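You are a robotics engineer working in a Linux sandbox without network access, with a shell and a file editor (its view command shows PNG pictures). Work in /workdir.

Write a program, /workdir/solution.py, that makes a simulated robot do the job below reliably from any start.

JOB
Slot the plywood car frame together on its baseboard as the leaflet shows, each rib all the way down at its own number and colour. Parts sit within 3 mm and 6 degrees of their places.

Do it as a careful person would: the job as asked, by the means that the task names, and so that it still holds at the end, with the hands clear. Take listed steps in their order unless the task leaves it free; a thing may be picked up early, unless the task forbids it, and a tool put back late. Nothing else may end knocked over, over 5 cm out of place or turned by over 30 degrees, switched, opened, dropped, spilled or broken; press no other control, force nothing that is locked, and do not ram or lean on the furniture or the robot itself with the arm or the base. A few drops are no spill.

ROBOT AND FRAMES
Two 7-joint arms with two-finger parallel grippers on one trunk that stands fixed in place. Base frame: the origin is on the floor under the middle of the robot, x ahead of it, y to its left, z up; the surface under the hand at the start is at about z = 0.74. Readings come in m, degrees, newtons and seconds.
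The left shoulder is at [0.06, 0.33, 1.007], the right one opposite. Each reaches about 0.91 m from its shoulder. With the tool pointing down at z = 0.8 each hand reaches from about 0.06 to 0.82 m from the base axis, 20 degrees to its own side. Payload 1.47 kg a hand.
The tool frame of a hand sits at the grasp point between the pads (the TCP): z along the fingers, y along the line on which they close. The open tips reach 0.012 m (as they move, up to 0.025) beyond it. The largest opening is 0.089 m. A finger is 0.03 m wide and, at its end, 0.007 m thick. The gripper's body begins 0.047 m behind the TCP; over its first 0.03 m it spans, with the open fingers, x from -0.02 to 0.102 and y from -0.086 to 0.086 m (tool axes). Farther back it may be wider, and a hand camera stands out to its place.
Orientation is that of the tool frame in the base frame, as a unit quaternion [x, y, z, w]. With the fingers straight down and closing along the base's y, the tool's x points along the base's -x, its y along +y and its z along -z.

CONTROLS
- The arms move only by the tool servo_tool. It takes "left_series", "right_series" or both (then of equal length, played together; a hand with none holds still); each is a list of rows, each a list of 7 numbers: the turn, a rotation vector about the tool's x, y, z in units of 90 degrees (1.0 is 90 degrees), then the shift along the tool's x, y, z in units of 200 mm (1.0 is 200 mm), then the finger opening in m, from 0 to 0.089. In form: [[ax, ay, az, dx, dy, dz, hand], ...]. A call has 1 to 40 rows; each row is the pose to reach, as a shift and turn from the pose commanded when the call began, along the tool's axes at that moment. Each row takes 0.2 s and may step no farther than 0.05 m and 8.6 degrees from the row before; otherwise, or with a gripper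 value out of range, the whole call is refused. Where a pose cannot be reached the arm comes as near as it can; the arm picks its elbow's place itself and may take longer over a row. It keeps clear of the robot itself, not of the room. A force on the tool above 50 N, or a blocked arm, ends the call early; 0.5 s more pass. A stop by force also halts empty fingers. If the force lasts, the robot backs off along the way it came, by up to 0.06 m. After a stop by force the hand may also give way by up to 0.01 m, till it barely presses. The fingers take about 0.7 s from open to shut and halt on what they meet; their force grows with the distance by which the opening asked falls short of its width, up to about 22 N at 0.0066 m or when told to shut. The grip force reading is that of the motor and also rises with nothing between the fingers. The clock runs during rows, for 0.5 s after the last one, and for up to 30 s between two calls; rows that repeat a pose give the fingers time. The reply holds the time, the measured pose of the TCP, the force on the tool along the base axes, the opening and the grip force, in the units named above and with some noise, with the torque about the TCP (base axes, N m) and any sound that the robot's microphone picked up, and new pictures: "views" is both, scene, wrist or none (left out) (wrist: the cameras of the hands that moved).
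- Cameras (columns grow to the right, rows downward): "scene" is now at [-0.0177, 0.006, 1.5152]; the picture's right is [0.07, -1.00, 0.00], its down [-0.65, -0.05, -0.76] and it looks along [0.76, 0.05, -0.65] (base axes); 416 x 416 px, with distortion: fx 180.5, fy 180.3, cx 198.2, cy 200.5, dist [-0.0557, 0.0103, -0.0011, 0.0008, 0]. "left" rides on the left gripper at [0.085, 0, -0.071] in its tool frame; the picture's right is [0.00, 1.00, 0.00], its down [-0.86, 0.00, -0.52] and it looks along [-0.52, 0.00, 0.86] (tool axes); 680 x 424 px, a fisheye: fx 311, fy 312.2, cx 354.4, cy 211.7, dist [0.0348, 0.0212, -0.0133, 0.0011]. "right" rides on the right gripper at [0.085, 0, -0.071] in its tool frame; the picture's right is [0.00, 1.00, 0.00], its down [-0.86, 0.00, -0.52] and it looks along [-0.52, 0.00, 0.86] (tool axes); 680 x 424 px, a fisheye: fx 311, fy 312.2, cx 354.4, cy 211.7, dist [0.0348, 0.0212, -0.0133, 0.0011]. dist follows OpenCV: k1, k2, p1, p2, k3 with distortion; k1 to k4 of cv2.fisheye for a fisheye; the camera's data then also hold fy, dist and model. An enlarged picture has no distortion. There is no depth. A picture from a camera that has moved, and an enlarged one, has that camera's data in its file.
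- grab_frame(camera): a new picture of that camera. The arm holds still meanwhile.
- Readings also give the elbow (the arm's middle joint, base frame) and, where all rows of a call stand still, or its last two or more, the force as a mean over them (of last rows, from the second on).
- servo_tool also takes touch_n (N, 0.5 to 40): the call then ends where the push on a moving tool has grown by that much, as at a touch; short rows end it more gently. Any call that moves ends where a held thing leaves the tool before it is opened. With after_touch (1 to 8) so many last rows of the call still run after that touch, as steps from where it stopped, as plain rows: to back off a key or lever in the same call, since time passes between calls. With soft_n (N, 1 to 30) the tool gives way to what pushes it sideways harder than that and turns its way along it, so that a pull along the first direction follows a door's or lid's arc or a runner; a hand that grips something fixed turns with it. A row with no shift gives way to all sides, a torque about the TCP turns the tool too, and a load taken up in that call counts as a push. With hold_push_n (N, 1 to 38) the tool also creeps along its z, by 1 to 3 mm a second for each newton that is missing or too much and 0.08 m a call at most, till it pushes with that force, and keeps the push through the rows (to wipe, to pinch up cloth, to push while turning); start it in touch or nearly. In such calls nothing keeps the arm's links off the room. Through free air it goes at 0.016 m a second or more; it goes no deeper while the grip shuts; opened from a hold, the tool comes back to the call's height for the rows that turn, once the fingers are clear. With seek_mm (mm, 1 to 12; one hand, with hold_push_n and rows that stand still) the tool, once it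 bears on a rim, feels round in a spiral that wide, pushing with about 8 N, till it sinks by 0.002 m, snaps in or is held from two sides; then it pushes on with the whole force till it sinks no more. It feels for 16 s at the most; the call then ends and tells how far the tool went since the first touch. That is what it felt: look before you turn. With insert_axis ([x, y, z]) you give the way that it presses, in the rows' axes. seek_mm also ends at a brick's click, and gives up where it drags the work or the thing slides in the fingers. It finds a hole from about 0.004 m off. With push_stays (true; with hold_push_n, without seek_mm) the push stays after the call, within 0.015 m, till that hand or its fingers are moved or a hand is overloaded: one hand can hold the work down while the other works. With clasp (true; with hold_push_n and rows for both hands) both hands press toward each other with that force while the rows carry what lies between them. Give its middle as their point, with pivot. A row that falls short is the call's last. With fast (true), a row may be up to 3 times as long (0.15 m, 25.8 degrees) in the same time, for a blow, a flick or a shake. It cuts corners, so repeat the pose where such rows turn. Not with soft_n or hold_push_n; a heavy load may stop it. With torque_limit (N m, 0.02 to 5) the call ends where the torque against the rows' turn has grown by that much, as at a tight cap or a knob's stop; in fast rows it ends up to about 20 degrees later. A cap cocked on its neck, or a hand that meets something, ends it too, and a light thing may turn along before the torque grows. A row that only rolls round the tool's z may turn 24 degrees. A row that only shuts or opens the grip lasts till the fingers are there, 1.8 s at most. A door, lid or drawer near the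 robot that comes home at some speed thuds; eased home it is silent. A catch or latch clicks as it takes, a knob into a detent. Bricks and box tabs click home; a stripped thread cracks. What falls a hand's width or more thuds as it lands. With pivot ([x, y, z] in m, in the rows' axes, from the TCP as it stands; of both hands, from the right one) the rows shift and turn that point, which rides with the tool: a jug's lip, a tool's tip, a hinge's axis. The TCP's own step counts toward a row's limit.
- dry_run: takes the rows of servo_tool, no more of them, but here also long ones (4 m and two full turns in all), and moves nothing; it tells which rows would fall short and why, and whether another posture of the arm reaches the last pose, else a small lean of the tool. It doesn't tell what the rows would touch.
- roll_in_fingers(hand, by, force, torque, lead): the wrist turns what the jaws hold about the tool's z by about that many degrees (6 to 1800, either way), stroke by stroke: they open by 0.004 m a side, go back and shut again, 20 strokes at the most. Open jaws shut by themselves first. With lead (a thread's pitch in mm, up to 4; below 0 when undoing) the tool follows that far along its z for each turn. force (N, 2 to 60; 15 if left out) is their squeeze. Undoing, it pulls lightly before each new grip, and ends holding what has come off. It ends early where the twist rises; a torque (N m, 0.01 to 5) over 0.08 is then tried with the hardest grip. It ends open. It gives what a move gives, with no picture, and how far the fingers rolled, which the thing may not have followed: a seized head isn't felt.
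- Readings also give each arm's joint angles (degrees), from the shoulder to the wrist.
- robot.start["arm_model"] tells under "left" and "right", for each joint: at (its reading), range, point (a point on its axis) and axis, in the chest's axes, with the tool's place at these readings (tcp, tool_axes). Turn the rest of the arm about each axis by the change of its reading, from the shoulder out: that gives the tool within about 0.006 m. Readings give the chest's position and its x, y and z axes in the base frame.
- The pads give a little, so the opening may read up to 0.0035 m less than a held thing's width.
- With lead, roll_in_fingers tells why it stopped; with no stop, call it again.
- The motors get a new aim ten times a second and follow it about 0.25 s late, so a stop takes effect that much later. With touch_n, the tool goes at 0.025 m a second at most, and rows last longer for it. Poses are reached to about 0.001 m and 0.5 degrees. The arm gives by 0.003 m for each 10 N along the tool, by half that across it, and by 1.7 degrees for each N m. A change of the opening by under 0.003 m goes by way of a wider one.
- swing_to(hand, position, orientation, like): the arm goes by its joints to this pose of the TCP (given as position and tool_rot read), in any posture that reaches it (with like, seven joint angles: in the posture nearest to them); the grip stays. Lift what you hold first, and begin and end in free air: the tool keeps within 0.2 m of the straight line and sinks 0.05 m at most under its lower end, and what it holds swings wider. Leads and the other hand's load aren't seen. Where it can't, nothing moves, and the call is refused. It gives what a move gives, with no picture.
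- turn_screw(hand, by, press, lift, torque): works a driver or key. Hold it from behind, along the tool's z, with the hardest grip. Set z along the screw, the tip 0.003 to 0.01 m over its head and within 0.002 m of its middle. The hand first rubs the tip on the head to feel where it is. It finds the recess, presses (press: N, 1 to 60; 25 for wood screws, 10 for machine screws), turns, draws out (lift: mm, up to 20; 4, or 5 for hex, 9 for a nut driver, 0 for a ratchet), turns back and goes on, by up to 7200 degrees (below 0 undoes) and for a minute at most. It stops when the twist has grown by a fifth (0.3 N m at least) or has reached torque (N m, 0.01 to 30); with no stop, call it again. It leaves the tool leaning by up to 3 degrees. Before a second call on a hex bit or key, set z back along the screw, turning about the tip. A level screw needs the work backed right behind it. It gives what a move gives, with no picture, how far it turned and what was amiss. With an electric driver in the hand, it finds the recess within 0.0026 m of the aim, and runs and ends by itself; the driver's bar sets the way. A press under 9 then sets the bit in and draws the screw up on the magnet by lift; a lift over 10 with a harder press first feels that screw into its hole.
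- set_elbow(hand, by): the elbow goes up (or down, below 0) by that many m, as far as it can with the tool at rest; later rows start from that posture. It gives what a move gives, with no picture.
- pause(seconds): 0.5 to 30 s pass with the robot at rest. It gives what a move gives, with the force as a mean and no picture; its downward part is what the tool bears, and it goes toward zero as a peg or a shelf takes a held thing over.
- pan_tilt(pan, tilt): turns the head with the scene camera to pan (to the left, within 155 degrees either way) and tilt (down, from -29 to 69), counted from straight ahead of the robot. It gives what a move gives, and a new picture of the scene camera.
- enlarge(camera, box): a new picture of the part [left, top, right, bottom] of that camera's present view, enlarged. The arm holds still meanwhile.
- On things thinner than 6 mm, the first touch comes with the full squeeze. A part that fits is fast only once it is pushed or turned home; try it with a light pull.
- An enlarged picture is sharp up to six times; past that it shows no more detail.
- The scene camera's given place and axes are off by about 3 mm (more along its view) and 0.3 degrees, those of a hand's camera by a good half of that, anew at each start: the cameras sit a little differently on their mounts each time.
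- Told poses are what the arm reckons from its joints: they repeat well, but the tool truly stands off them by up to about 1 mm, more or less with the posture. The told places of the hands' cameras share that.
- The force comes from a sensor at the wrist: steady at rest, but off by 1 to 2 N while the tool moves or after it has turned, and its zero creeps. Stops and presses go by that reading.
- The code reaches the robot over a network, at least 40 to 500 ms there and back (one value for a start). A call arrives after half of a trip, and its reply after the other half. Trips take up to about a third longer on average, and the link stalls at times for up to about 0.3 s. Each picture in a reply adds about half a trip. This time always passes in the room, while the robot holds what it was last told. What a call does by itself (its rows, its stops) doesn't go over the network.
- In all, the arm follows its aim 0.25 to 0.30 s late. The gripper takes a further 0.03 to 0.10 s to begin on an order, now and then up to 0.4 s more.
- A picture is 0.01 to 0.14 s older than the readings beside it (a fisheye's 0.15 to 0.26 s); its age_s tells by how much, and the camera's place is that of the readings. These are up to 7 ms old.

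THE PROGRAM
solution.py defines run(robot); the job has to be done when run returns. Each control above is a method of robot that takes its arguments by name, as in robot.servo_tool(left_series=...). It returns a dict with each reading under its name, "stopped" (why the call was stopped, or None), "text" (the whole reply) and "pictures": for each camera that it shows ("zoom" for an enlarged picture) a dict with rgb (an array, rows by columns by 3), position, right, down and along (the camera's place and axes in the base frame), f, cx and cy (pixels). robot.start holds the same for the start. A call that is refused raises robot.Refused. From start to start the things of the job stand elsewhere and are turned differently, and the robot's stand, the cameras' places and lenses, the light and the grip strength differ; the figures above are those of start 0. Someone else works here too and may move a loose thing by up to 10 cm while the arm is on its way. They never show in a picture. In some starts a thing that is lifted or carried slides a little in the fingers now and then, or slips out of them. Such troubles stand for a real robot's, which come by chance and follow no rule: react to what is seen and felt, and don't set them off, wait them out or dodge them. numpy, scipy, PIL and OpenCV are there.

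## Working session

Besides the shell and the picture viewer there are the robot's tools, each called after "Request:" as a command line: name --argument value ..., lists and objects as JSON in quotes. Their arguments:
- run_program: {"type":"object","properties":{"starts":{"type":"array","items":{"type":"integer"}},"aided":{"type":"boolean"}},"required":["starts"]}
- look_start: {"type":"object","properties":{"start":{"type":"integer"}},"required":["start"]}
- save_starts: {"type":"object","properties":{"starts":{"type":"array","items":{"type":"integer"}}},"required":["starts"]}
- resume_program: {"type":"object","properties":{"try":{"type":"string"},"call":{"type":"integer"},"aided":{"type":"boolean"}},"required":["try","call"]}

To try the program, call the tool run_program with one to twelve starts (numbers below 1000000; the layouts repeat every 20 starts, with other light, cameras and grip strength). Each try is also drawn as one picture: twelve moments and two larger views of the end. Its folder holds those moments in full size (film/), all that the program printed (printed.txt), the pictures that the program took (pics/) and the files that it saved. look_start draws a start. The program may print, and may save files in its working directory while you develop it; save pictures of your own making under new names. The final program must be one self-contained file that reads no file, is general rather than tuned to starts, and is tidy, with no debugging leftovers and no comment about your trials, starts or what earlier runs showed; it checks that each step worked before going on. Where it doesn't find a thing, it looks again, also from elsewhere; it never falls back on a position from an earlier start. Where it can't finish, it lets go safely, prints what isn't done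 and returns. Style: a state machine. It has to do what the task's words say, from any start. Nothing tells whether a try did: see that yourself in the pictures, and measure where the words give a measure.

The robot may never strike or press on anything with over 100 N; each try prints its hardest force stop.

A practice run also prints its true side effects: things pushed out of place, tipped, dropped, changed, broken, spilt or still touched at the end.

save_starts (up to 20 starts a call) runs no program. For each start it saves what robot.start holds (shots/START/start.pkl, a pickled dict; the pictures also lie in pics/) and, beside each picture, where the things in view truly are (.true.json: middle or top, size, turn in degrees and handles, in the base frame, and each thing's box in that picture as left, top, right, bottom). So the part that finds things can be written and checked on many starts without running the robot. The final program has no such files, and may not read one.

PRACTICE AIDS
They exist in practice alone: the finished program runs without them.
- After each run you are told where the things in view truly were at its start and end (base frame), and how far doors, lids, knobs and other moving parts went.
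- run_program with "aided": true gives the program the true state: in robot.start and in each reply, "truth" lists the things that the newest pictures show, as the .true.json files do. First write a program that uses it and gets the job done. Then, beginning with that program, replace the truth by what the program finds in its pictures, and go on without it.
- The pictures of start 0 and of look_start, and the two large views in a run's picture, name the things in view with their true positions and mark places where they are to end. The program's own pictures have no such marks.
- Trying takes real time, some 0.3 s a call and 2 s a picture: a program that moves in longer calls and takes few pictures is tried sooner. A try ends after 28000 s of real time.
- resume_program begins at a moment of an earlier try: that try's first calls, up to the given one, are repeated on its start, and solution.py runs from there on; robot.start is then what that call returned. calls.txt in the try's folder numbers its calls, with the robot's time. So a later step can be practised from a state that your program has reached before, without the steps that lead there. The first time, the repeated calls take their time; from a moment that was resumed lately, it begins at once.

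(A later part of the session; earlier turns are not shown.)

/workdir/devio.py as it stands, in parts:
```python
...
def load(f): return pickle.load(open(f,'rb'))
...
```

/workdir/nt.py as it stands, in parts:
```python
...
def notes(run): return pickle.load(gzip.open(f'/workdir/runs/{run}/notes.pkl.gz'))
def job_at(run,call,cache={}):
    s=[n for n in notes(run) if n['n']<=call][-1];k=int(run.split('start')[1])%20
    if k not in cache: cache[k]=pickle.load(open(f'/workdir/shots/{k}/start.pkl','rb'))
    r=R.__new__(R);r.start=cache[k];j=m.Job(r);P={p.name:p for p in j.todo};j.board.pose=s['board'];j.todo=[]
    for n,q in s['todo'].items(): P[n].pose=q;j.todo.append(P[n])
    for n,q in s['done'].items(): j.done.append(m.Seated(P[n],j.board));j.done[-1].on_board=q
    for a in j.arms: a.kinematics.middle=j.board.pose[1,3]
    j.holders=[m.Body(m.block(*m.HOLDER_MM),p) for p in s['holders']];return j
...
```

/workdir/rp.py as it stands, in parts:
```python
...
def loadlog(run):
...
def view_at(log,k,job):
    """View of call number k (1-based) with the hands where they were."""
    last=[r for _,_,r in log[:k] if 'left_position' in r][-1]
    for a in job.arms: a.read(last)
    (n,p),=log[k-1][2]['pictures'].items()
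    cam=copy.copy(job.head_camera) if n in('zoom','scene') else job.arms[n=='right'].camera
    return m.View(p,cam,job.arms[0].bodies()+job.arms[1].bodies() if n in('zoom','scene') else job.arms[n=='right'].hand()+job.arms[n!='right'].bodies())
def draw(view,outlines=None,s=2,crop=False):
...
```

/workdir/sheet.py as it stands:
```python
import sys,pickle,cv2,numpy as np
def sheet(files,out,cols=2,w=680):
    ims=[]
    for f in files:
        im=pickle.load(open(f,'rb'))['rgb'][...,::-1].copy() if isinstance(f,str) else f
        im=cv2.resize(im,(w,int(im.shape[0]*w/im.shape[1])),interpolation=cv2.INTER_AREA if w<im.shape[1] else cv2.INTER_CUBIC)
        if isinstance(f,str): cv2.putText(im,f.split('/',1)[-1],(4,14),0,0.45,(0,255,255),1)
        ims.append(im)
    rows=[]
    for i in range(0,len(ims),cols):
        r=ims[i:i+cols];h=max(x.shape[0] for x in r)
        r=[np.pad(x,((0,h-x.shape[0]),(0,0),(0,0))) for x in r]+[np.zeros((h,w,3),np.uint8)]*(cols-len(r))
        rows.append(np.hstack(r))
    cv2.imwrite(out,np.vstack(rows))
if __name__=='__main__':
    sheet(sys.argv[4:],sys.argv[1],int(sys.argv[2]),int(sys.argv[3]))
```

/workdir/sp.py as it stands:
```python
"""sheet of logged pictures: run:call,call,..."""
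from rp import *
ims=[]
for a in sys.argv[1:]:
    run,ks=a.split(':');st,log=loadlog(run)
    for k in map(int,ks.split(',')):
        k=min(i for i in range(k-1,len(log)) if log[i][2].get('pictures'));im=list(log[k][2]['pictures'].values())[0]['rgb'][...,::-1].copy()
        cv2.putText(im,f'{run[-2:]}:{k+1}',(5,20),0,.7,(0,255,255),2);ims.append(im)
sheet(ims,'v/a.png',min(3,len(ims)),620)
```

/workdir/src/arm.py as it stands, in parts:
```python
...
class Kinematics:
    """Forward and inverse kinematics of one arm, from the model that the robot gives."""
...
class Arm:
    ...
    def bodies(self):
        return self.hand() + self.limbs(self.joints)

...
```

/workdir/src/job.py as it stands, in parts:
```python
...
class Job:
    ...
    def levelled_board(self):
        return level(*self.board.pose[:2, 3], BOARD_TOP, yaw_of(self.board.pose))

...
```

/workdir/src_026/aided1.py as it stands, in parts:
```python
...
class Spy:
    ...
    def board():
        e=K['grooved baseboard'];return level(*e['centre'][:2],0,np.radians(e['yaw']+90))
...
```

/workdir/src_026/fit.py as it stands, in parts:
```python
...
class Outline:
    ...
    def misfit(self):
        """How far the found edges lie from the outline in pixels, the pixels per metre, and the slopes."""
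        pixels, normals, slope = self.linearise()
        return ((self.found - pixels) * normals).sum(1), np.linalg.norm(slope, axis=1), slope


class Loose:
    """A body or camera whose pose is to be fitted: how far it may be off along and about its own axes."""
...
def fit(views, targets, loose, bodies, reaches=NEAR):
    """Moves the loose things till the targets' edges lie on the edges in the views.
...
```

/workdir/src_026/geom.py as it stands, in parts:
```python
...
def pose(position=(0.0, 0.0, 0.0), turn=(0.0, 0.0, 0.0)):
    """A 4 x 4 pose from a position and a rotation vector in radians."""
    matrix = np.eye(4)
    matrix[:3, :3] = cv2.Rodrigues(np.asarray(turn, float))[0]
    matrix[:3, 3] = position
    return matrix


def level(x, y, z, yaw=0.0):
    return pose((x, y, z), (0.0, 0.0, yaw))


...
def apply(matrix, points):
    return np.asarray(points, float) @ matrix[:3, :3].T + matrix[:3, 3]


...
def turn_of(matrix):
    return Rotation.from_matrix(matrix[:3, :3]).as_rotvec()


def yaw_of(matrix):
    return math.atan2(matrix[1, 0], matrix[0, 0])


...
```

```bash
cd /workdir && N=30 python sm.py 028 49 64 67 | cut -c1-112 | grep -v "align>insert\|verify>locate\|REFUSED\|lift>inspect"
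```

```text
===== 49
49 search>locate first l part[0.1 -2.9 -1.8 -0.6 0.4]
70 grasp>lift first l w=6.8/6 at=-1,109 d=16 sc=15 lean=0 z=[0.8 -0.0 -0.7]
73 inspect>carry first l part[-0.6 -1.5 -0.3 -0.6 0.4]
-
152 locate>search red r partNone
152 search>locate red r part[0.7 -1.7 0.9 1.2 4.0]
191 grasp>lift red l w=6.0/6 at=-0,55 d=16 sc=0 lean=0 z=[0.1 0.0 -1.0]
! red rib did not go into its slots.
206 recover>inspect red l
207 inspect>carry red l part[-0.0 -1.6 -0.9 -0.5 0.0]
! red rib did not go into its slots.
226 recover>carry red l
! red rib did not go into its slots.
238 recover>inspect red l
239 inspect>carry red l part[-0.4 -1.3 -1.1 -0.3 0.2]
! red rib did not go into its slots.
258 recover>put_back red l
259 put_back>search red l
263 search>locate red l part[0.4 -1.9 0.1 -0.6 0.5]
283 grasp>lift red l w=6.0/6 at=0,58 d=14 sc=0 lean=0 z=[0.0 0.0 -1.0]
-
372 search>locate yellow r part[-0.9 -0.5 0.1 0.2 0.4]
392 grasp>lift yellow r w=6.0/6 at=12,81 d=8 sc=0 lean=0 z=[-0.0 0.0 -1.0]
   STOP 396 696.5 row 9 (right hand): the held thing left the tool; the comma
! right arm was stopped on its way.
399 search>locate yellow r part[-0.4 -1.0 0.1 0.4 0.5]
419 grasp>lift yellow r w=6.0/6 at=-0,81 d=8 sc=0 lean=0 z=[-0.0 0.0 -1.0]
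-
454 search>locate green l part[0.2 -2.1 -0.8 -0.2 -0.6]
467 locate>shove green l part[0.2 -2.1 -0.8 -0.2 -0.6]
467 shove>search green l
473 search>locate green l part[0.6 -2.4 0.3 -0.3 -0.9]
486 locate>shove green l part[0.6 -2.4 0.3 -0.3 -0.9]
486 shove>search green l
491 search>locate green l part[0.5 -1.1 -0.1 -0.3 -1.2]
506 locate>shove green l part[0.5 -1.1 -0.1 -0.3 -1.2]
506 shove>search green l
512 search>locate green l part[0.6 -1.2 0.4 -0.2 -0.1]
525 locate>shove green l part[0.6 -1.2 0.4 -0.2 -0.1]
525 shove>search green l
530 search>locate green l part[0.9 -1.0 0.1 -0.2 -0.1]
545 locate>shove green l part[0.9 -1.0 0.1 -0.2 -0.1]
545 shove>search green l
551 search>locate green l part[-0.0 -1.3 0.3 -0.3 0.1]
566 locate>shove green l part[-0.0 -1.3 0.3 -0.3 0.1]
566 shove>search green l
572 search>locate green l part[1.0 -1.0 -0.2 -0.3 -0.1]
587 locate>shove green l part[1.0 -1.0 -0.2 -0.3 -0.1]
587 shove>search green l
593 search>locate green l part[0.2 -1.5 0.2 -0.3 0.0]
608 locate>shove green l part[0.2 -1.5 0.2 -0.3 0.0]
608 shove>search green l
614 search>locate green l part[0.3 -1.1 0.0 -0.3 -0.2]
629 locate>shove green l part[0.3 -1.1 0.0 -0.3 -0.2]
629 shove>search green l
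634 search>locate green l part[-0.1 -1.3 0.5 -0.3 -0.1]
649 locate>shove green l part[-0.1 -1.3 0.5 -0.3 -0.1]
649 shove>search green l
-
898 search>locate purple r part[-0.9 -0.2 -0.1 0.5 0.7]
918 grasp>EXC purple r w=0.0/6 at=-82,50 d=8 sc=40 lean=60 z=[0.7 -0.4 -0.6]
! fingers did not close on the purple rib.
926 search>locate purple r part[-0.8 -0.5 0.7 0.5 -0.5]
948 grasp>lift purple r w=10.4/6 at=-32,-16 d=10 sc=40 lean=180 z=[-0.1 0.8 -0.6] RELAY
   STOP 952 2046.2 row 15 (right hand): the held thing left the tool; the comm
! right arm was stopped on its way.
955 search>locate purple r part[-0.8 0.1 -0.3 -0.0 0.4]
   STOP 971 2089.8 ght hand): the arm was blocked; the commanded pose is now t
! right arm was stopped: stopped (right hand): the arm was blocked; the commanded pose is now the measure
973 search>locate purple r part[-1.0 0.0 0.3 -0.1 0.7]
   STOP 988 2130.8 ght hand): the arm was blocked; the commanded pose is now t
! right arm was stopped: stopped (right hand): the arm was blocked; the commanded pose is now the measure
   STOP 991 2133.3 ght hand): the arm was blocked (hand on something outside);
! right arm was stopped: stopped (right hand): the arm was blocked (hand on something outside); the comma
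993 search>locate purple r part[-0.9 -0.1 0.4 -0.1 -0.3]
1014 grasp>EXC purple r w=0.0/6 at=-67,63 d=16 sc=40 lean=30 z=[0.3 -0.7 -0.7]
! fingers did not close on the purple rib.
1020 search>locate purple r part[-1.1 -0.1 0.2 -0.2 -0.5]
1042 grasp>EXC purple r w=0.0/6 at=-69,60 d=16 sc=40 lean=60 z=[0.6 -0.3 -0.7]
! fingers did not close on the purple rib.
1050 search>locate purple r part[-1.5 -0.8 0.1 0.5 -0.9]
   STOP 1075 2330.2 row 1 (right hand): the held thing left the tool; the comma
1072 grasp>EXC purple r w=0.0/6 at=-70,69 d=8 sc=40 lean=30 z=[0.6 -0.5 -0.6]
! fingers did not close on the purple rib.
1078 search>locate purple r part[-1.1 0.0 0.8 -0.4 0.6]
1100 grasp>EXC purple r w=25.2/6 at=0,-15 d=10 sc=40 lean=180 z=[-0.2 0.7 -0.7] RELAY
-
plain 4
===== 64
109 search>locate red l part[0.4 -0.2 -0.0 -0.1 1.1]
122 locate>shove red l part[0.4 -0.2 -0.0 -0.1 1.1]
122 shove>search red l
128 search>locate red l part[0.6 -0.5 0.1 0.0 0.7]
143 locate>shove red l part[0.6 -0.5 0.1 0.0 0.7]
143 shove>search red l
149 search>locate red l part[0.9 -0.5 0.2 -0.1 -0.0]
163 locate>shove red l part[0.9 -0.5 0.2 -0.1 -0.0]
163 shove>search red l
169 search>locate red l part[0.4 -0.5 -0.1 -0.1 0.6]
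183 locate>shove red l part[0.4 -0.5 -0.1 -0.1 0.6]
183 shove>search red l
189 search>locate red l part[0.7 -0.8 0.1 -0.1 0.2]
204 locate>shove red l part[0.7 -0.8 0.1 -0.1 0.2]
204 shove>search red l
210 search>locate red l part[0.9 -0.9 0.4 -0.1 0.3]
225 locate>shove red l part[0.9 -0.9 0.4 -0.1 0.3]
225 shove>search red l
231 search>locate red l part[0.9 -0.7 0.0 0.1 0.5]
253 grasp>lift red l w=12.8/6 at=-59,62 d=12 sc=50 lean=14 z=[-0.2 0.3 -0.9] RELAY
257 carry>hand_over red l w=5.9
260 hand_over>carry red r part[-0.1 1.0 -0.3 0.5 -0.1] w=5.9
-
357 search>locate yellow r part[0.7 0.4 -0.4 -0.1 0.1]
370 locate>shove yellow r part[0.7 0.4 -0.4 -0.1 0.1]
370 shove>search yellow r
376 search>locate yellow r part[0.6 0.5 -0.6 -0.1 -0.3]
389 locate>shove yellow r part[0.6 0.5 -0.6 -0.1 -0.3]
389 shove>search yellow r
395 search>locate yellow r part[-0.1 0.3 -0.9 -0.2 0.1]
408 locate>shove yellow r part[-0.1 0.3 -0.9 -0.2 0.1]
408 shove>search yellow r
414 search>locate yellow r part[0.8 -0.1 -0.3 0.0 -0.3]
436 grasp>lift yellow l w=6.5/6 at=0,75 d=16 sc=15 lean=0 z=[-0.0 -0.8 -0.6]
439 inspect>carry yellow l part[0.5 0.2 -0.0 -0.2 -0.6]
-
477 search>locate green l part[1.1 -0.4 -0.3 -0.5 -0.1]
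490 locate>shove green l part[1.1 -0.4 -0.3 -0.5 -0.1]
490 shove>search green l
496 search>locate green l part[0.9 -0.3 -0.5 0.1 0.0]
509 locate>shove green l part[0.9 -0.3 -0.5 0.1 0.0]
509 shove>search green l
515 search>locate green l part[0.3 -0.2 0.7 0.0 0.0]
537 grasp>lift green l w=5.9/6 at=55,72 d=30 sc=0 lean=0 z=[0.0 0.4 -0.9]
   STOP 540 1379.9 row 13 (left hand): the held thing left the tool; the comma
! left arm was stopped on its way.
542 search>locate green l part[0.6 -0.2 0.8 -0.2 0.2]
562 grasp>EXC green l w=23.6/58 at=60,22 d=14 sc=0 lean=90 z=[-0.0 0.1 -1.0] RELAY
! fingers did not close on the green rib.
568 search>locate green l part[0.1 0.2 0.5 0.0 -0.2]
583 locate>shove green l part[0.1 0.2 0.5 0.0 -0.2]
SKIP green rib: no hand can get at the green rib
-
647 search>locate blue l part[0.5 -0.4 0.6 -0.0 -1.0]
   STOP 670 1708.1 row 1 (left hand): the held thing left the tool; the comman
667 grasp>EXC blue l w=0.0/6 at=47,-16 d=10 sc=40 lean=165 z=[0.6 -0.5 -0.6] RELAY
! fingers did not close on the blue rib.
673 search>locate blue l part[0.2 -0.5 0.7 -0.5 -0.6]
695 grasp>EXC blue l w=0.0/6 at=46,-11 d=16 sc=40 lean=165 z=[0.7 -0.2 -0.7] RELAY
! fingers did not close on the blue rib.
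700 search>locate blue l part[0.9 -0.2 1.1 0.1 -0.5]
722 grasp>lift blue l w=11.5/6 at=65,78 d=12 sc=30 lean=75 z=[-0.1 0.8 -0.6] RELAY
726 carry>hand_over blue l w=5.9
730 hand_over>carry blue r part[0.1 0.5 -0.4 0.2 0.3] w=5.9
-
774 search>locate purple r part[-0.1 0.4 -0.2 0.3 -0.3]
795 grasp>lift purple r w=11.2/6 at=0,-14 d=12 sc=30 lean=180 z=[-0.1 0.7 -0.7] RELAY
799 carry>hand_over purple r w=5.9
804 hand_over>carry purple l part[-0.4 0.3 0.2 -74.7 -1.4] w=5.9
-
887 finish>None  l
RESULT red ora yel gre Xgre:n get at tea blu pur bla
-
plain 3
===== 67
108 search>locate second r part[0.3 40.2 -0.3 0.3 -1.0]
130 grasp>lift second r w=14.8/6 at=1,-15 d=12 sc=40 lean=180 z=[0.6 -0.0 -0.8] RELAY
   STOP 134 279.0 row 5 (right hand): the held thing left the tool; the comma
! right arm was stopped on its way.
SKIP second side profile: the second side profile was not found
-
304 search>locate yellow r part[0.5 0.1 0.1 -0.2 0.3]
324 grasp>lift yellow r w=17.6/6 at=-76,18 d=16 sc=40 lean=90 z=[0.7 0.3 -0.6] RELAY
328 carry>hand_over yellow r w=6.0
331 hand_over>carry yellow l part[0.2 0.1 1.5 0.3 -0.0] w=6.0
-
375 search>locate green l part[-1.1 -0.6 -0.3 0.3 0.4]
388 locate>shove green l part[-1.1 -0.6 -0.3 0.3 0.4]
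388 shove>search green l
394 search>locate green l part[-0.6 0.0 0.1 0.1 0.4]
415 grasp>lift green l w=6.0/6 at=32,104 d=8 sc=0 lean=10 z=[0.2 0.4 -0.9]
-
500 search>locate blue l part[-0.1 -0.3 -0.4 -0.3 -0.2]
520 grasp>EXC blue l w=0.0/6 at=-58,78 d=16 sc=40 lean=60 z=[0.7 -0.3 -0.6] RELAY
! fingers did not close on the blue rib.
526 search>locate blue l part[-1.0 0.1 -0.1 -0.6 0.0]
548 grasp>lift blue l w=9.2/6 at=-68,66 d=16 sc=40 lean=60 z=[0.6 -0.5 -0.6] RELAY
551 carry>hand_over blue l w=6.0
554 hand_over>carry blue r part[0.0 1.3 1.6 0.4 -0.4] w=6.0
! blue rib did not go into its slots.
580 recover>inspect blue r
581 inspect>carry blue r part[-0.6 0.6 0.6 -0.1 -0.3]
-
712 finish>None  l
RESULT fir sec Xsec:profile red ora yel gre tea blu pur bla
-
plain 6
```

```bash
cd /workdir && grep -n "" runs/028_start49/dev.txt | sed -n '1,14p;30,68p' | cut -c1-230
```

```text
1:0-35 48s survey>locate first l sh[0.47, 0.47, 0.17, 0.16, 0.14, 0.14] board[-1.1 -1.0 -0.0 0.2 0.1]
2:   first side profile [0.1 -1.5 -0.9 -0.3 0.2]
3:   second side profile [-1.1 -0.2 -1.0 0.1 0.2]
4:   red rib None
5:   orange rib [-0.5 -0.4 0.1 0.2 0.0]
6:   yellow rib [-0.7 -0.4 -0.1 0.1 0.0]
7:   green rib [1.1 -2.2 -0.7 -0.2 0.1]
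8:   teal rib [-0.5 -0.6 -0.7 0.0 0.0]
9:   blue rib [0.5 -2.5 -1.9 -0.4 0.0]
10:   purple rib [-0.4 -0.3 -0.3 0.1 0.0]
11:   black rib [0.9 -2.5 -0.7 -0.3 0.0]
12:   cam [1.4 0.2 -3.1] [0.1 -0.6 0.4] [134.51157 136.37952 130.23323]
13:   cam [-0.3 2.5 2.5] [0.1 0.1 0.0] [163.6439  160.14331 149.06078]
14:   cam [-0.9 0.3 4.6] [0.1 -0.1 0.1] [226. 217. 208.]
30:95-105 190s locate>grasp second r sh[0.71] part[-1.0 -0.4 0.3 0.2 0.4]
31:105-108 195s grasp>lift second r sh[] w=6.0/6 at=0,94 d=30 sc=0 lean=0 z=[-0.0 -0.0 -1.0]
32:Trouble: DROPPED.
33:110-112 202s recover>search second r sh[]
34:112-127 218s search>locate second r sh[0.37, 0.82, 0.82, 0.83, 0.72, 0.54] part[-0.3 -0.4 -1.3 0.0 0.2]
35:127-133 251s locate>grasp second r sh[0.79] part[-0.3 -0.4 -0.4 0.0 0.2]
36:133-135 256s grasp>lift second r sh[] w=6.0/6 at=0,94 d=30 sc=0 lean=0 z=[-0.0 0.0 -1.0]
37:135-136 260s lift>carry second r sh[] w=6.0
38:136-137 262s carry>align second r sh[] w=6.0
39:137-145 268s align>insert second r sh[0.92, 0.78, 0.9, 0.91, 0.87, 0.9] part[-0.6 -3.8 -0.6 -0.0 0.3] board[-0.2 -0.9 -0.2 0.1 0.0] prof[-0.1 -0.3 -0.4]
40:145-146 271s insert>release second r sh[] short=-0.5 F=[-0.6  0.2  0.7]
41:146-148 274s release>verify second r sh[]
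42:The second side profile is in its place.
43:148-152 276s verify>locate second r sh[0.9, 0.75, 0.93] part[-0.2 -0.6 -2.0 -0.0 0.2] board[-0.8 -1.8 -0.4 0.1 0.0] prof[-0.0 0.2 -0.0] seat[-1.1 0.4 -1.1][-0.2 -0.1 -0.1]
44:152-152 276s locate>search red r sh[] partNone
45:152-184 318s search>locate red r sh[0.39, 0.5, 0.37, 0.54, 0.27, 0.44] part[0.7 -1.7 0.9 1.2 4.0]
46:184-191 354s locate>grasp red l sh[0.48] part[0.5 -2.1 3.7 -0.0 4.0]
47:191-194 362s grasp>lift red l sh[] w=6.0/6 at=-0,55 d=16 sc=0 lean=0 z=[0.1 0.0 -1.0]
48:194-195 365s lift>carry red l sh[] w=6.0
49:195-196 369s carry>align red l sh[] w=6.0
50:196-204 374s align>insert red l sh[0.73, 0.72, 0.89, 0.84, 0.79, 0.76] part[-0.2 -2.6 -2.1 -0.3 -2.9] board[-0.1 -2.0 -0.3 -0.2 0.0] prof[0.1 -0.1 -0.7]
51:204-206 380s insert>EXC red l sh[] short=60.6 F=[-0.1  0.3 -0.3]
52:Trouble: the red rib did not go into its slots.
53:206-207 381s recover>inspect red l sh[]
54:207-213 388s inspect>carry red l sh[0.91, 0.92, 0.15, 0.19, 0.17, 0.15] part[-0.0 -1.6 -0.9 -0.5 0.0]
55:213-216 394s carry>align red l sh[] w=6.0
56:216-224 400s align>insert red l sh[0.83, 0.72, 0.88, 0.91, 0.81, 0.83] part[-1.6 -2.8 -2.4 -0.4 -0.8] board[0.1 -1.7 -0.5 -0.2 0.0] prof[-2.4 0.3 -0.8]
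57:224-226 406s insert>EXC red l sh[] short=61.0 F=[-0.2  0.8 -0.2]
58:Trouble: the red rib did not go into its slots.
59:226-227 407s recover>carry red l sh[]
60:227-228 408s carry>align red l sh[] w=6.0
61:228-236 414s align>insert red l sh[0.72, 0.72, 0.86, 0.86, 0.77, 0.79] part[-0.2 -2.2 -1.3 -0.1 -3.9] board[0.0 -2.0 -0.7 -0.2 0.0] prof[3.4 0.1 -0.7]
62:236-238 420s insert>EXC red l sh[] short=60.4 F=[ 0.1  0.  -0.4]
63:Trouble: the red rib did not go into its slots.
64:238-239 421s recover>inspect red l sh[]
65:239-245 428s inspect>carry red l sh[0.89, 0.9, 0.28, 0.28, 0.31, 0.18] part[-0.4 -1.3 -1.1 -0.3 0.2]
66:245-248 434s carry>align red l sh[] w=6.0
67:248-256 440s align>insert red l sh[0.74, 0.74, 0.88, 0.85, 0.77, 0.82] part[-0.3 -2.1 -1.7 -0.0 -0.9] board[-0.2 -2.1 -0.7 -0.2 0.0] prof[3.4 0.0 -0.7]
68:256-258 446s insert>EXC red l sh[] short=60.6 F=[-0.2  0.  -0.7]
```

```bash
cd /workdir && cat > t36.py <<'EOF'
from nt import *
run=sys.argv[1];a,b=map(int,sys.argv[2:4]);st,log=pickle.load(gzip.open(f'/workdir/runs/{run}/log.pkl.gz'))
for n in notes(run):
    if a<=n['n']<=b and n['state'] in('align','insert','verify'):
        s=f"{n['n']} {n['state']} "
        if n['state']!='insert':
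            for k,q in n['done'].items():
                if 'side' in k: s+=f" {k[:3]} x{q[0,3]*1e3:.1f} lean{np.degrees(q[0,2]):.1f}"
            s+=' true '+str([(np.round((np.array(e['centre'])-n['truth']['grooved baseboard']['centre'])*1e3).tolist(),e.get('tilt')) for e in n['truth']['prof']])
            e=n['truth'][n['part']];s+=f" rib{np.round((np.array(e['centre'])-n['truth']['grooved baseboard']['centre'])*1e3).tolist()} t{e.get('tilt')} y{e.get('yaw')}"
        else:
            nm,kw,r=log[n['n0']];s+=str(r[n['arm']+'_position'])+str(r[n['arm']+'_wrist_force'])+str(r[n['arm']+'_torque'])+' from '+str(log[n['n0']-1][2].get(n['arm']+'_position'))
        print(s)
EOF
python t36.py 028_start49 195 310; grep -h "did not go" runs/02[068]_start*/dev.txt | sort | uniq -c
```

```text
204 align  fir x-34.1 lean0.0 sec x34.0 lean0.2 true [([-34.0, 0.0, 53.0], 0), ([34.0, 0.0, 53.0], 0)] rib[-1.0, -140.0, 94.0] t3 y0.0
206 insert [0.5004, -0.0855, 0.8481][-0.1, -0.1, 0.6][0.0, 0.0, 0.0] from [0.4991, -0.0856, 0.8909]
224 align  fir x-34.0 lean0.1 sec x34.1 lean-5.6 true [([-34.0, 1.0, 53.0], 0), ([29.0, 0.0, 53.0], 6)] rib[0.0, -139.0, 95.0] t1 y0.0
226 insert [0.4985, -0.0848, 0.8482][0.1, 0.3, 0.1][-0.05, 0.02, -0.01] from [0.4975, -0.0837, 0.8913]
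236 align  fir x-34.0 lean7.2 sec x34.2 lean0.2 true [([-28.0, 1.0, 53.0], 7), ([34.0, 0.0, 53.0], 0)] rib[1.0, -140.0, 95.0] t4 y0.0
238 insert [0.4985, -0.0849, 0.8469][-0.4, 0.3, 0.7][0.0, -0.04, -0.01] from [0.498, -0.0851, 0.8911]
256 align  fir x-34.1 lean7.2 sec x34.1 lean0.3 true [([-28.0, 0.0, 53.0], 7), ([34.0, 0.0, 53.0], 0)] rib[-2.0, -140.0, 94.0] t1 y0.0
258 insert [0.5008, -0.085, 0.8437][0.8, 0.3, -0.4][0.03, -0.09, 0.0] from [0.4969, -0.0851, 0.8899]
295 align  fir x-34.1 lean-0.0 sec x34.1 lean0.2 true [([-34.0, 0.0, 53.0], 0), ([34.0, 1.0, 53.0], 0)] rib[0.0, -140.0, 95.0] t1 y0.0
296 insert [0.5005, -0.0856, 0.8306][-0.4, 0.1, 0.7][0.01, -0.03, 0.0] from [0.5, -0.0858, 0.8919]
304 verify  fir x-34.1 lean0.0 sec x33.9 lean0.1 true [([-34.0, 0.0, 53.0], 0), ([34.0, 0.0, 53.0], 0)] rib[0.0, -140.0, 33.0] t0 y0.0
     19 Trouble: the blue rib did not go into its slots.
      7 Trouble: the green rib did not go into its slots.
      6 Trouble: the orange rib did not go into its slots.
      5 Trouble: the purple rib did not go into its slots.
      4 Trouble: the red rib did not go into its slots.
      1 Trouble: the teal rib did not go into its slots.
      1 Trouble: the yellow rib did not go into its slots.
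```

```bash
cd /workdir && python sp.py 028_start49:185,187,190 028_start49:17,20,23
```

```text
(no output)
```

View /workdir/v/a.png

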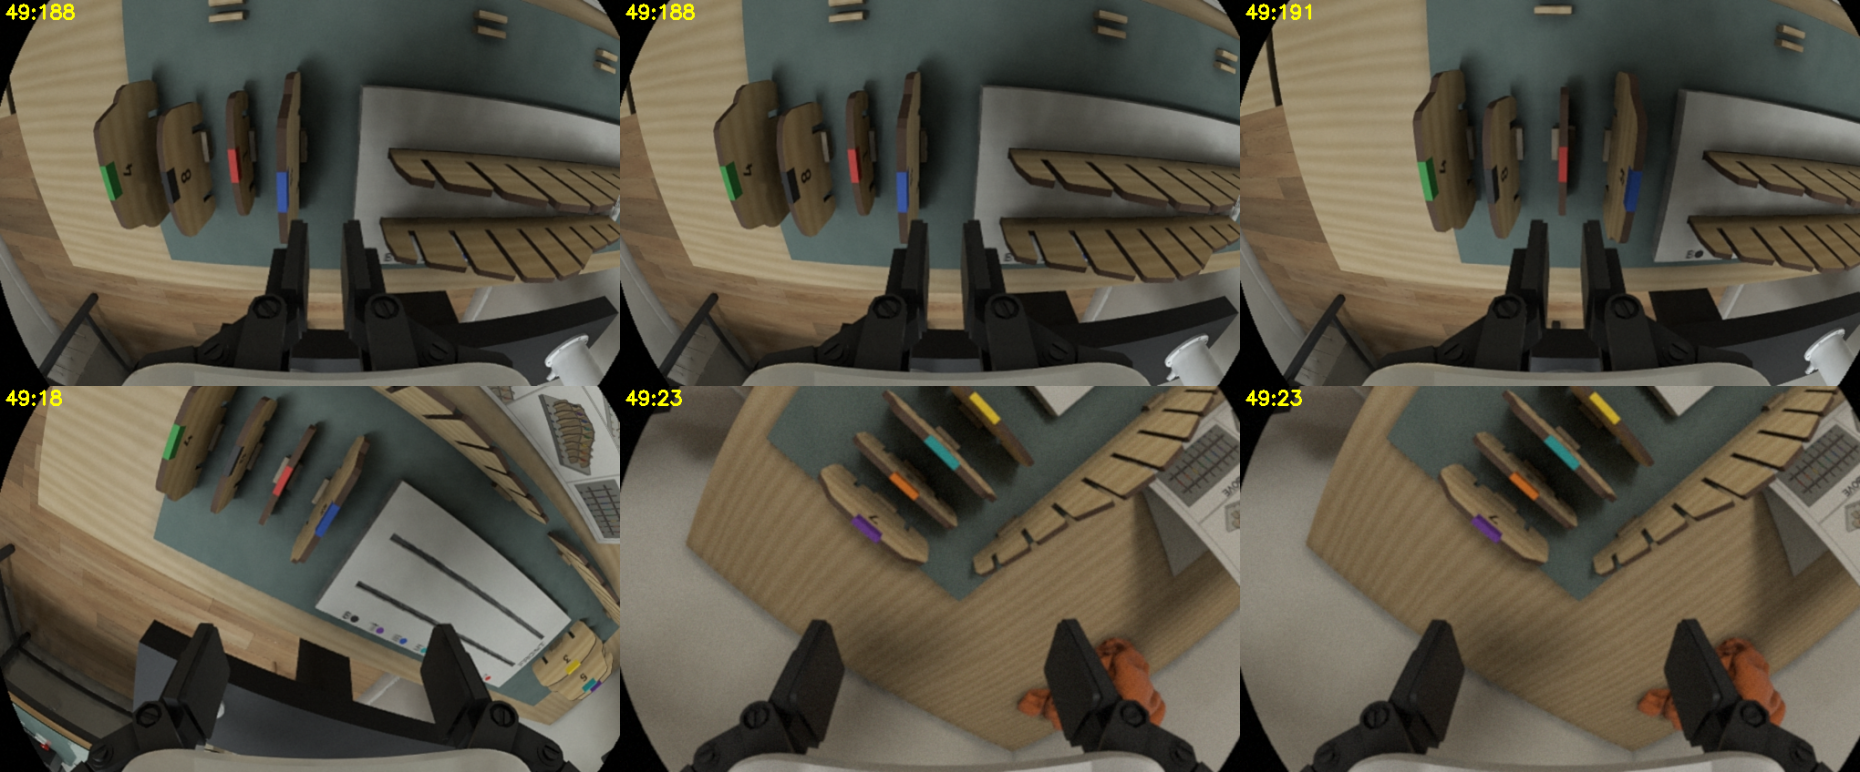

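```bash
cd /workdir && grep -c "did not go" runs/028_start*/dev.txt; grep -c "not in the fingers\|did not come to rest" runs/028_start*/dev.txt;  grep -h "None$" runs/02[068]_start*/dev.txt | grep -v finish | sort | uniq -c
```

```text
runs/028_start41/dev.txt:0
runs/028_start42/dev.txt:0
runs/028_start43/dev.txt:0
runs/028_start46/dev.txt:0
runs/028_start49/dev.txt:4
runs/028_start64/dev.txt:0
runs/028_start65/dev.txt:0
runs/028_start67/dev.txt:1
runs/028_start68/dev.txt:0
runs/028_start70/dev.txt:0
runs/028_start71/dev.txt:0
runs/028_start73/dev.txt:1
runs/028_start41/dev.txt:0
runs/028_start42/dev.txt:0
runs/028_start43/dev.txt:0
runs/028_start46/dev.txt:0
runs/028_start49/dev.txt:0
runs/028_start64/dev.txt:0
runs/028_start65/dev.txt:0
runs/028_start67/dev.txt:0
runs/028_start68/dev.txt:0
runs/028_start70/dev.txt:0
runs/028_start71/dev.txt:0
runs/028_start73/dev.txt:0
      1    red rib None
      1 152-152 276s locate>search red r sh[] partNone
```

```bash
cd /workdir && for s in 41 42 43 46 49 64 65 67 68 70 71 73; do echo $s $(sed -n '12,13p' runs/028_start$s/dev.txt | sed 's/\.[0-9]\{2,\}//g') $(grep "locate>grasp" runs/028_start$s/dev.txt | grep -o " [lr] sh\[[0-9.]*\]" | awk '{gsub(/sh\[|\]/,"",$2); a[$1]=a[$1]" "$2} END{for(k in a) printf "%s:%s ",k,a[k]}' | cut -c1-110); done; cat rp.py | head -40
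```

```text
41 cam [1.1 0.3 -0.5] [-0.1 0.2 -0.0] [180 167 156] cam [0.3 -0.5 2.6] [0.1 0.2 -0.1] [217 210 197] l: 0.86 0.86 0.75 0.81 0.83 r: 0.84 0.75 0.77 0.84 0.86 0.89 0.88 0.89
42 cam [-0.8 0.0 0.7] [-0.0 -0.2 0.1] [176 172 163] cam [0.5 -0.2 -2.4] [-0.0 0.0 -0.1] [182 176 174] l: 0.82 0.87 0.72 0.76 0.77 0.87 0.81 0.82 0.89 r: 0.87 0.88 0.84 0.9 0.81
43 cam [0.2 -0.1 3.0] [0.2 0.0 -0.2] [172 160 147] cam [1.0 0.3 0.5] [-0.0 -0.1 -0.1] [179 167 155] l: 0.83 0.84 0.85 0.94 r: 0.8 0.83 0.86 0.85 0.8 0.76 0.88 0.89 0.89
46 cam [0.6 1.8 1.7] [0.2 -0.1 0.1] [176 163 145] cam [1.1 0.1 -1.4] [0.1 -0.0 0.1] [194 184 165] l: 0.81 0.86 0.84 0.82 0.86 0.84 0.9 0.93 0.85 0.89 r: 0.78 0.82 0.8 0.88 0.66 0.72 0.88
49 cam [1.4 0.2 -3.1] [0.1 -0.6 0.4] [134 136 130] cam [-0.3 2.5 2.5] [0.1 0.1 0.0] [163 160 149] l: 0.79 0.48 0.68 0.73 0.73 r: 0.71 0.79 0.73 0.74 0.72 0.81 0.79 0.86 0.84 0.82
64 cam [0.9 -1.1 2.5] [0.0 -0.2 0.1] [157 157 148] cam [1.5 -2.0 -3.5] [0.1 -0.0 0.1] [167 158 145] l: 0.82 0.75 0.75 0.67 0.72 0.84 r: 0.89 0.87 0.9 0.85 0.8 0.91 0.96
65 cam [1.2 1.2 3.0] [0.1 0.1 0.2] [137 135 126] cam [0.7 1.2 -2.4] [0.1 -0.2 -0.0] [181 166 149 ] l: 0.84 0.78 0.57 0.83 0.9 0.91 0.82 r: 0.85 0.84 0.88 0.86 0.89 0.92 0.92 0.9 0.89
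67 cam [-0.4 -0.8 -1.3] [0.1 0.1 -0.1] [157 151 138 ] cam [-0.1 1.1 -0.6] [0.1 0.1 -0.1] [175 170 159] l: 0.85 0.74 0.75 0.86 0.87 0.8 0.94 r: 0.76 0.71 0.81 0.75 0.87 0.8 0.93 0.81
68 cam [1.2 0.2 1.5] [-0.0 -0.1 0.1] [186 169 156 ] cam [1.0 1.5 -1.5] [0.2 -0.0 -0.1] [167 155 145] l: 0.86 0.83 0.71 0.74 0.85 0.86 0.83 0.83 r: 0.82 0.87 0.8 0.82 0.88 0.86 0.9 0.89 0.85 0.9
70 cam [-1.0 0.3 -1.3] [0.2 -0.1 0.1] [166 156 136] cam [0.4 0.9 1.1] [0.1 0.1 -0.1] [184 168 148] l: 0.82 0.87 0.78 0.81 0.89 0.86 r: 0.82 0.82 0.85 0.85 0.91 0.88 0.89 0.87
71 cam [-0.4 -0.6 0.7] [0.1 -0.0 -0.0] [179 174 152] cam [-1.0 1.2 1.3] [0.1 0.0 0.1] [199 193 177] l: 0.83 0.84 0.76 0.84 0.88 0.89 0.82 0.9 r: 0.8 0.9 0.91 0.87 0.91 0.87 0.87
73 cam [-0.3 0.5 -3.1] [0.2 -0.1 0.1] [157 157 146] cam [0.7 -1.6 -3.1] [0.1 -0.2 -0.1] [198 202 192] l: 0.68 0.81 0.62 0.68 0.73 0.63 0.65 0.83 r: 0.86 0.88 0.91 0.84 0.93 0.85 0.95 0.91
import pickle,numpy as np,importlib.util,os,sys,cv2,copy
from sheet import sheet
sp=importlib.util.spec_from_file_location('s','/workdir/solution.py');m=importlib.util.module_from_spec(sp);sp.loader.exec_module(m)
np.set_printoptions(precision=2,suppress=True,linewidth=200)
class End(BaseException):pass
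def loadlog(run):
    import gzip,glob
    st,log=pickle.load(gzip.open(f'/workdir/runs/{run}/log.pkl.gz','rb'))
    fs=sorted((f for f in glob.glob(f'/workdir/runs/{run}/pics/*.png')),key=lambda f:int(os.path.basename(f).split('_')[0]))
    for n,p in st['pictures'].items(): f0=f'/workdir/runs/{run}/pics/000_{n}.png';im=cv2.imread(f0) if os.path.exists(f0) else None;p['rgb']=np.full((416,416,3),128,np.uint8) if im is None else im[...,::-1].copy()
    fs=[f for f in fs if '/000_' not in f]
    for _,_,r in log:
        for n,p in r.get('pictures',{}).items():
            f=fs.pop(0);assert f.endswith(n+'.png'),(f,n);p['rgb']=cv2.imread(f)[...,::-1].copy()
    return st,log
class R:
    replay=1
    class Refused(Exception):pass
    def __init__(s,run,upto): s.start,s.log=loadlog(run);s.k=0;s.upto=upto
    def __getattr__(s,n):
        def call(**kw):
            if s.k>=min(s.upto,len(s.log)): raise End
            if s.log[s.k][0]!=n: print('DIVERGED',s.k+1,n,s.log[s.k][0]);raise End
            s.k+=1;r=dict(s.log[s.k-1][2]);r['pictures']={k:dict(v) for k,v in r.get('pictures',{}).items()};return r
        return call
def replay(run,upto=10**6,show=True):
    J=[];H=m.__dict__.get("HOOK");m.HOOK=lambda j,s:(J.append(j),H and H(j,s));os.chdir('/tmp');m.__dict__.pop('print',None)
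    try: m.run(R(run,upto))
    except End: pass
    os.chdir('/workdir')
    if show: print(open('/tmp/dev.txt').read())
    return J[0]
def view_at(log,k,job):
    """View of call number k (1-based) with the hands where they were."""
    last=[r for _,_,r in log[:k] if 'left_position' in r][-1]
    for a in job.arms: a.read(last)
    (n,p),=log[k-1][2]['pictures'].items()
    cam=copy.copy(job.head_camera) if n in('zoom','scene') else job.arms[n=='right'].camera
    return m.View(p,cam,job.arms[0].bodies()+job.arms[1].bodies() if n in('zoom','scene') else job.arms[n=='right'].hand()+job.arms[n!='right'].bodies())
def draw(view,outlines=None,s=2,crop=False):
```

```bash
cd /workdir && sed -n 40,70p rp.py; cat > t37.py <<'EOF'
from nt import *
run=sys.argv[1];st,log=loadlog(run);N=notes(run)[0];j=job_at(run,N['n']);j.robot.start=st
for a,c in zip(j.arms,N['cams']): a.camera.pose,a.camera.white=c;a.kinematics=m.Kinematics(st,a.side)
ks=[k+1 for k in range(N['n']) if 'left' in log[k][2].get('pictures',{})];print(ks)
V=[view_at(log,k,j) for k in ks];cam=j.arms[0].camera
T=N['truth'];c=T['grooved baseboard']['centre'];print(c,j.board.pose[:3,3])
print(m.fit(V,[j.board],[m.Loose(j.board,(10,10,.5),(.05,.05,2)),m.Loose(cam,(1.8,1.8,2.8),.2)],[j.board],m.NEAR),cam.pose[:3,3]*1e3,np.degrees(m.turn_of(cam.pose)))
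for o in m.fit.outlines:
    e,sc,_=o.misfit();print(len(e),np.round((o.weight>0).mean(),2),np.round(np.median(np.abs(e)),2))
sheet([draw(v,m.fit.outlines,2) for v in V],'v/a.png',2,950)
EOF
python t37.py 028_start49
```

```text
def draw(view,outlines=None,s=2,crop=False):
    im=cv2.resize(view.data['rgb'][...,::-1],None,fx=s,fy=s,interpolation=cv2.INTER_CUBIC);P=[]
    for o in m.fit.outlines if outlines is None else outlines:
        if o.view is not view: continue
        px=o.linearise()[0];e,sc,_=o.misfit();P.append(px)
        for q,ee,w,k in zip(px,e,o.weight,sc):
            c=(0,0,255) if w==0 else (0,255,0) if abs(ee)<max(.9,k*.0005) else (255,0,255)
            cv2.circle(im,(int(round((q[0]+.5)*s*16-8)),int(round((q[1]+.5)*s*16-8))),18,c,-1,cv2.LINE_AA,4)
    if crop and P:
        P=np.vstack(P)*s;c=(P.min(0)+P.max(0))/2;h=max(100,np.ptp(P,axis=0).max()/2+30)
        im=cv2.getRectSubPix(im,(int(2*h),int(2*h)),tuple(map(float,c)))
    return im
def pics(run): 
    return [(k+1,list(r['pictures'])[0]) for k,(n,_,r) in enumerate(loadlog(run)[1]) if r.get('pictures')]
def true_pose(job,log,k,name):
    for _,_,r in log[:k][::-1]:
        c=[e for e in r.get('truth',[]) if e['name'].startswith(name)]
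        if c: return [m.level(*e['centre'][:2],e['foot_top_z'][0],np.radians(e['yaw'])) for e in c]
if __name__=='__main__': replay(sys.argv[1],int(sys.argv[2]) if len(sys.argv)>2 else 10**6)
[8, 11, 15, 18]
[0.5, 0.055, 0.762] [0.5  0.05 0.77]
[np.float64(0.9262865090403338)] [ 2.08  0.29 -3.37] [ 0.08 -0.68  0.32]
17 1.0 0.21
175 1.0 0.2
298 1.0 0.16
224 1.0 0.15
```

View /workdir/v/a.png

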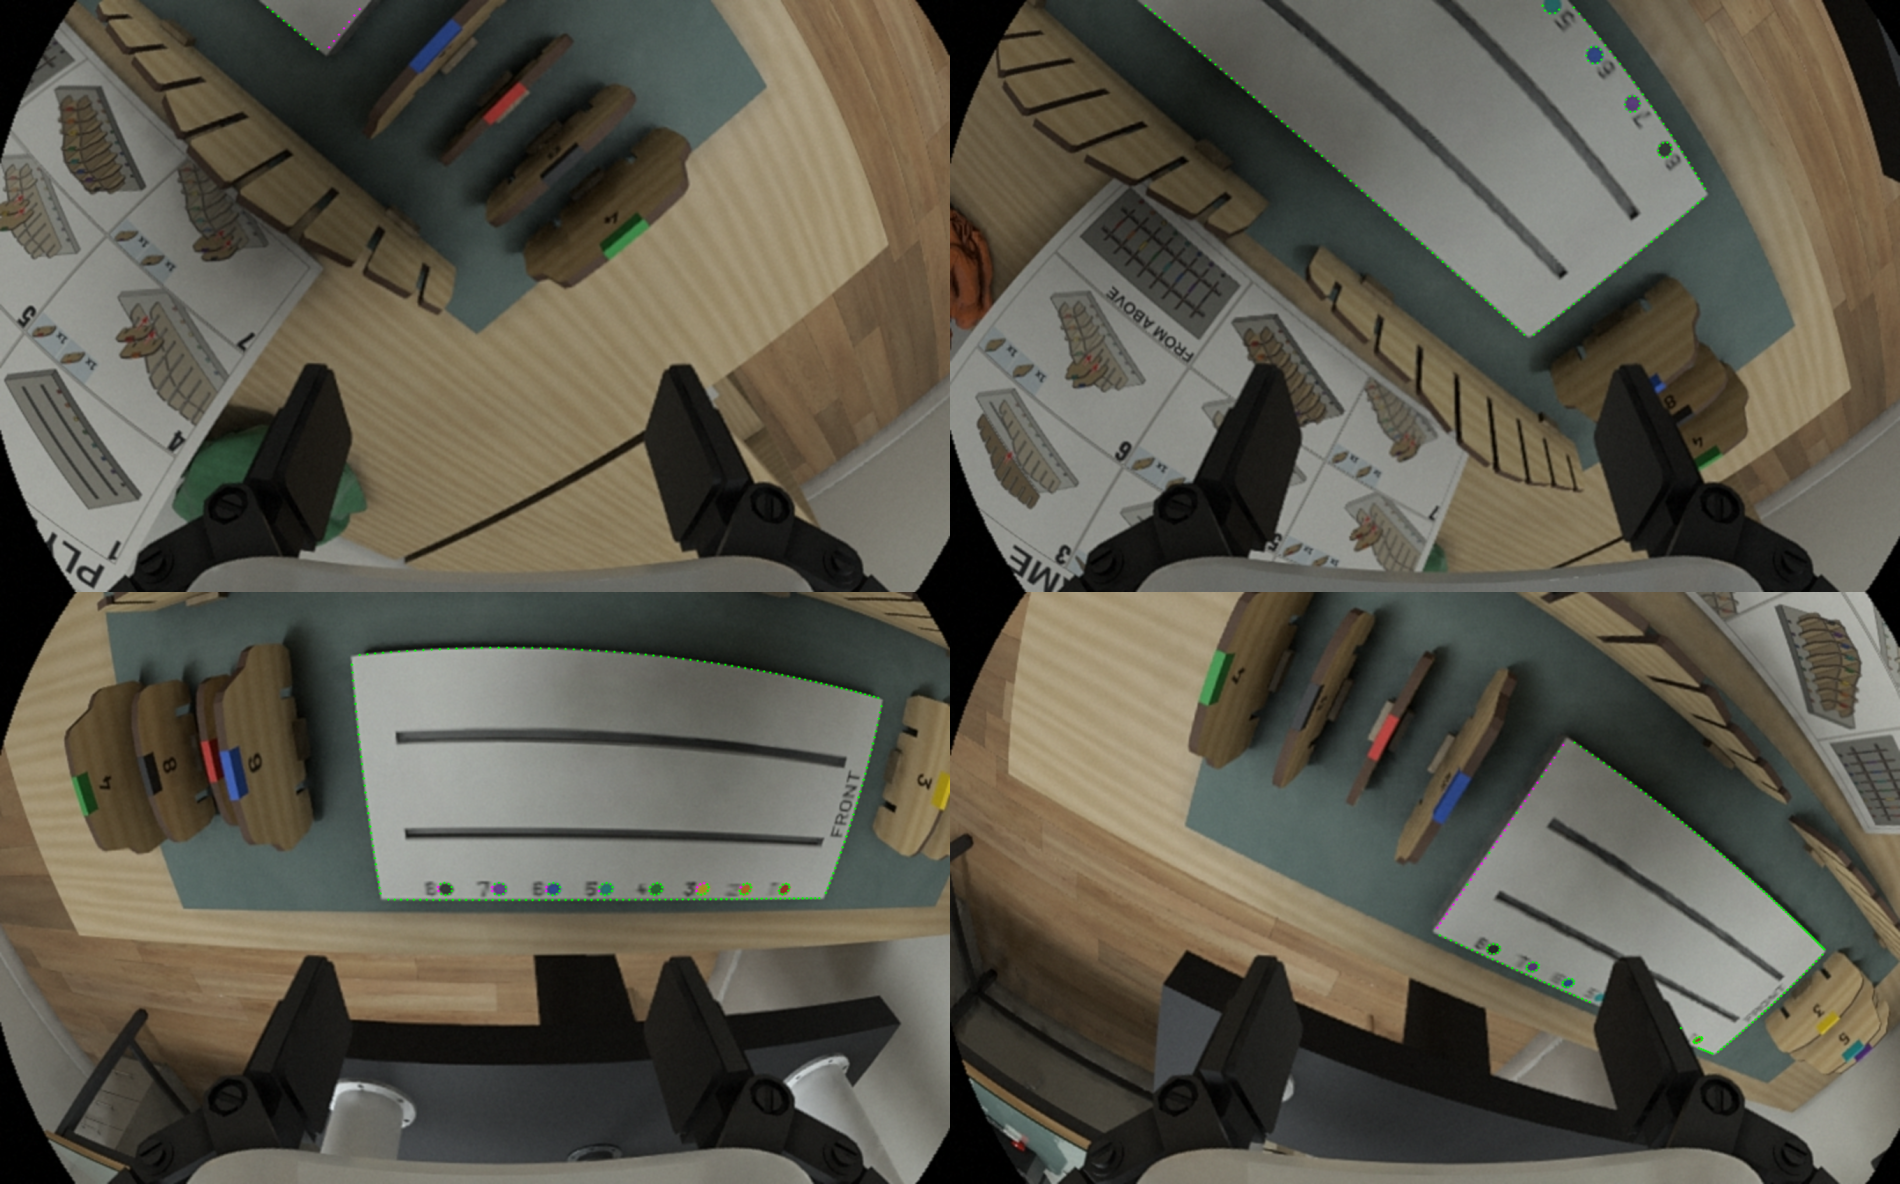

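```bash
cd /workdir && cat > t38.py <<'EOF'
from nt import *
import time
def first(run,upto):
    import glob
    st,log=pickle.load(gzip.open(f'/workdir/runs/{run}/log.pkl.gz','rb'));log=log[:upto]
    fs=sorted((f for f in glob.glob(f'/workdir/runs/{run}/pics/*.png') if '/000_' not in f),key=lambda f:int(os.path.basename(f).split('_')[0]))
    for _,_,r in log:
        for n,p in r.get('pictures',{}).items(): p['rgb']=cv2.imread(fs.pop(0))[...,::-1].copy()
    return st,log
def errs(j,T):
    E=[]
    for b in j.bodies:
        n=getattr(b,'name','grooved baseboard');c=m.apply(b.pose,b.shape.middle)
        e=min(T['prof'],key=lambda e:np.linalg.norm(c-e['centre'])) if 'side' in n else T[n]
        E.append((c-e['centre'])[:2]*1e3)
    E=np.array(E);return f'max{np.abs(E).max():.1f} rms{np.sqrt((E**2).mean()):.2f}'
if __name__=='__main__':
  for run in sys.argv[1:]:
    N=notes(run)[0];st,log=first(run,N['n']);j=job_at(run,N['n'])
    for a,c in zip(j.arms,N['cams']): a.camera.pose,a.camera.white=c;a.kinematics=m.Kinematics(st,a.side)
    V=[view_at(log,k+1,j) for k in range(N['n']) if set(log[k][2].get('pictures',{}))&{'left','right'}]
    T=N['truth'];e0=errs(j,T);t=time.time();before=[np.r_[a.camera.pose[:3,3]*1e3,np.degrees(m.turn_of(a.camera.pose))] for a in j.arms]
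    L=[m.Loose(a.camera,(1.8,1.8,2.8),.2) for a in j.arms]
    for l in L: l.expected=np.eye(4)
    for p in j.bodies[1:]: p.pose=m.level(*p.pose[:2,3],m.MAT_TOP,m.yaw_of(p.pose))
    j.board.pose=j.levelled_board()
    L+=[m.Loose(b,(3,3,.1),(.1 if b is j.board else .5,.03,1)) for b in j.bodies]
    sh=m.fit(V,j.bodies,L,j.bodies,(3,2.5,1.5,1))
    print(run[9:],e0,'>',errs(j,T),'%.0fs'%(time.time()-t),'minshare %.2f'%min(sh),*[np.round(np.r_[a.camera.pose[:3,3]*1e3,np.degrees(m.turn_of(a.camera.pose))]-b,1) for a,b in zip(j.arms,before)])
EOF
python t38.py 028_start{41,42,43,46,49,64} > /tmp/a.txt & python t38.py 028_start{65,67,68,70,71,73} > /tmp/b.txt; wait; cat /tmp/a.txt /tmp/b.txt
```

```text
41 max1.4 rms0.90 > max1.4 rms0.81 3s minshare 0.57 [ 0.2 -0.1 -0.3 -0.  -0.  -0. ] [ 0.1 -0.9 -0.2 -0.2 -0.   0.2]
42 max0.8 rms0.57 > max0.9 rms0.58 5s minshare 0.63 [ 0.7 -0.3 -0.5 -0.1 -0.1 -0.1] [-0.1 -0.5 -0.2 -0.1 -0.   0.1]
43 max1.0 rms0.63 > max1.2 rms0.69 4s minshare 0.59 [ 0.1 -0.5 -0.4 -0.1 -0.   0. ] [ 0.1 -0.3 -0.7 -0.1 -0.   0.1]
46 max1.7 rms0.84 > max1.6 rms0.85 2s minshare 0.57 [-0.1 -0.3 -0.5 -0.1 -0.   0. ] [-0.1 -0.1 -0.8 -0.1  0.  -0. ]
49 max2.5 rms1.16 > max2.2 rms1.18 2s minshare 0.65 [ 0.7 -1.4 -0.8 -0.3 -0.2 -0.2] [-0.1 -0.4 -0.7 -0.2 -0.1  0.4]
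64 max1.2 rms0.51 > max1.3 rms0.59 2s minshare 0.60 [ 0.5 -0.8 -0.9 -0.2 -0.1 -0.1] [-0.  -0.2 -0.3 -0.  -0.   0.1]
65 max0.9 rms0.48 > max1.0 rms0.60 3s minshare 0.55 [-0.1 -0.7 -0.7 -0.2 -0.   0. ] [ 0.2  0.3 -0.4  0.  -0.1  0.1]
67 max0.7 rms0.40 > max0.9 rms0.46 5s minshare 0.63 [ 0.2 -0.2 -0.6 -0.1 -0.  -0.2] [ 0.2 -0.4 -0.7 -0.1  0.  -0.1]
68 max1.0 rms0.55 > max0.9 rms0.58 4s minshare 0.58 [-0.1 -0.3 -0.7 -0.1  0.  -0.2] [-0.1 -0.2 -0.3 -0.1 -0.   0. ]
70 max1.0 rms0.69 > max1.3 rms0.79 1s minshare 0.62 [-0.2 -0.1 -0.7 -0.  -0.   0.1] [ 0.3 -0.3 -0.5 -0.1 -0.1  0.1]
71 max0.9 rms0.49 > max0.9 rms0.48 2s minshare 0.62 [ 0.6  0.3 -0.4  0.  -0.1 -0.1] [ 0.2 -0.5 -0.2 -0.1 -0.   0. ]
73 max1.0 rms0.49 > max0.8 rms0.50 2s minshare 0.63 [ 0.6  0.4 -1.7 -0.  -0.1 -0.1] [-0.2 -0.  -0.4 -0.   0.  -0. ]
```

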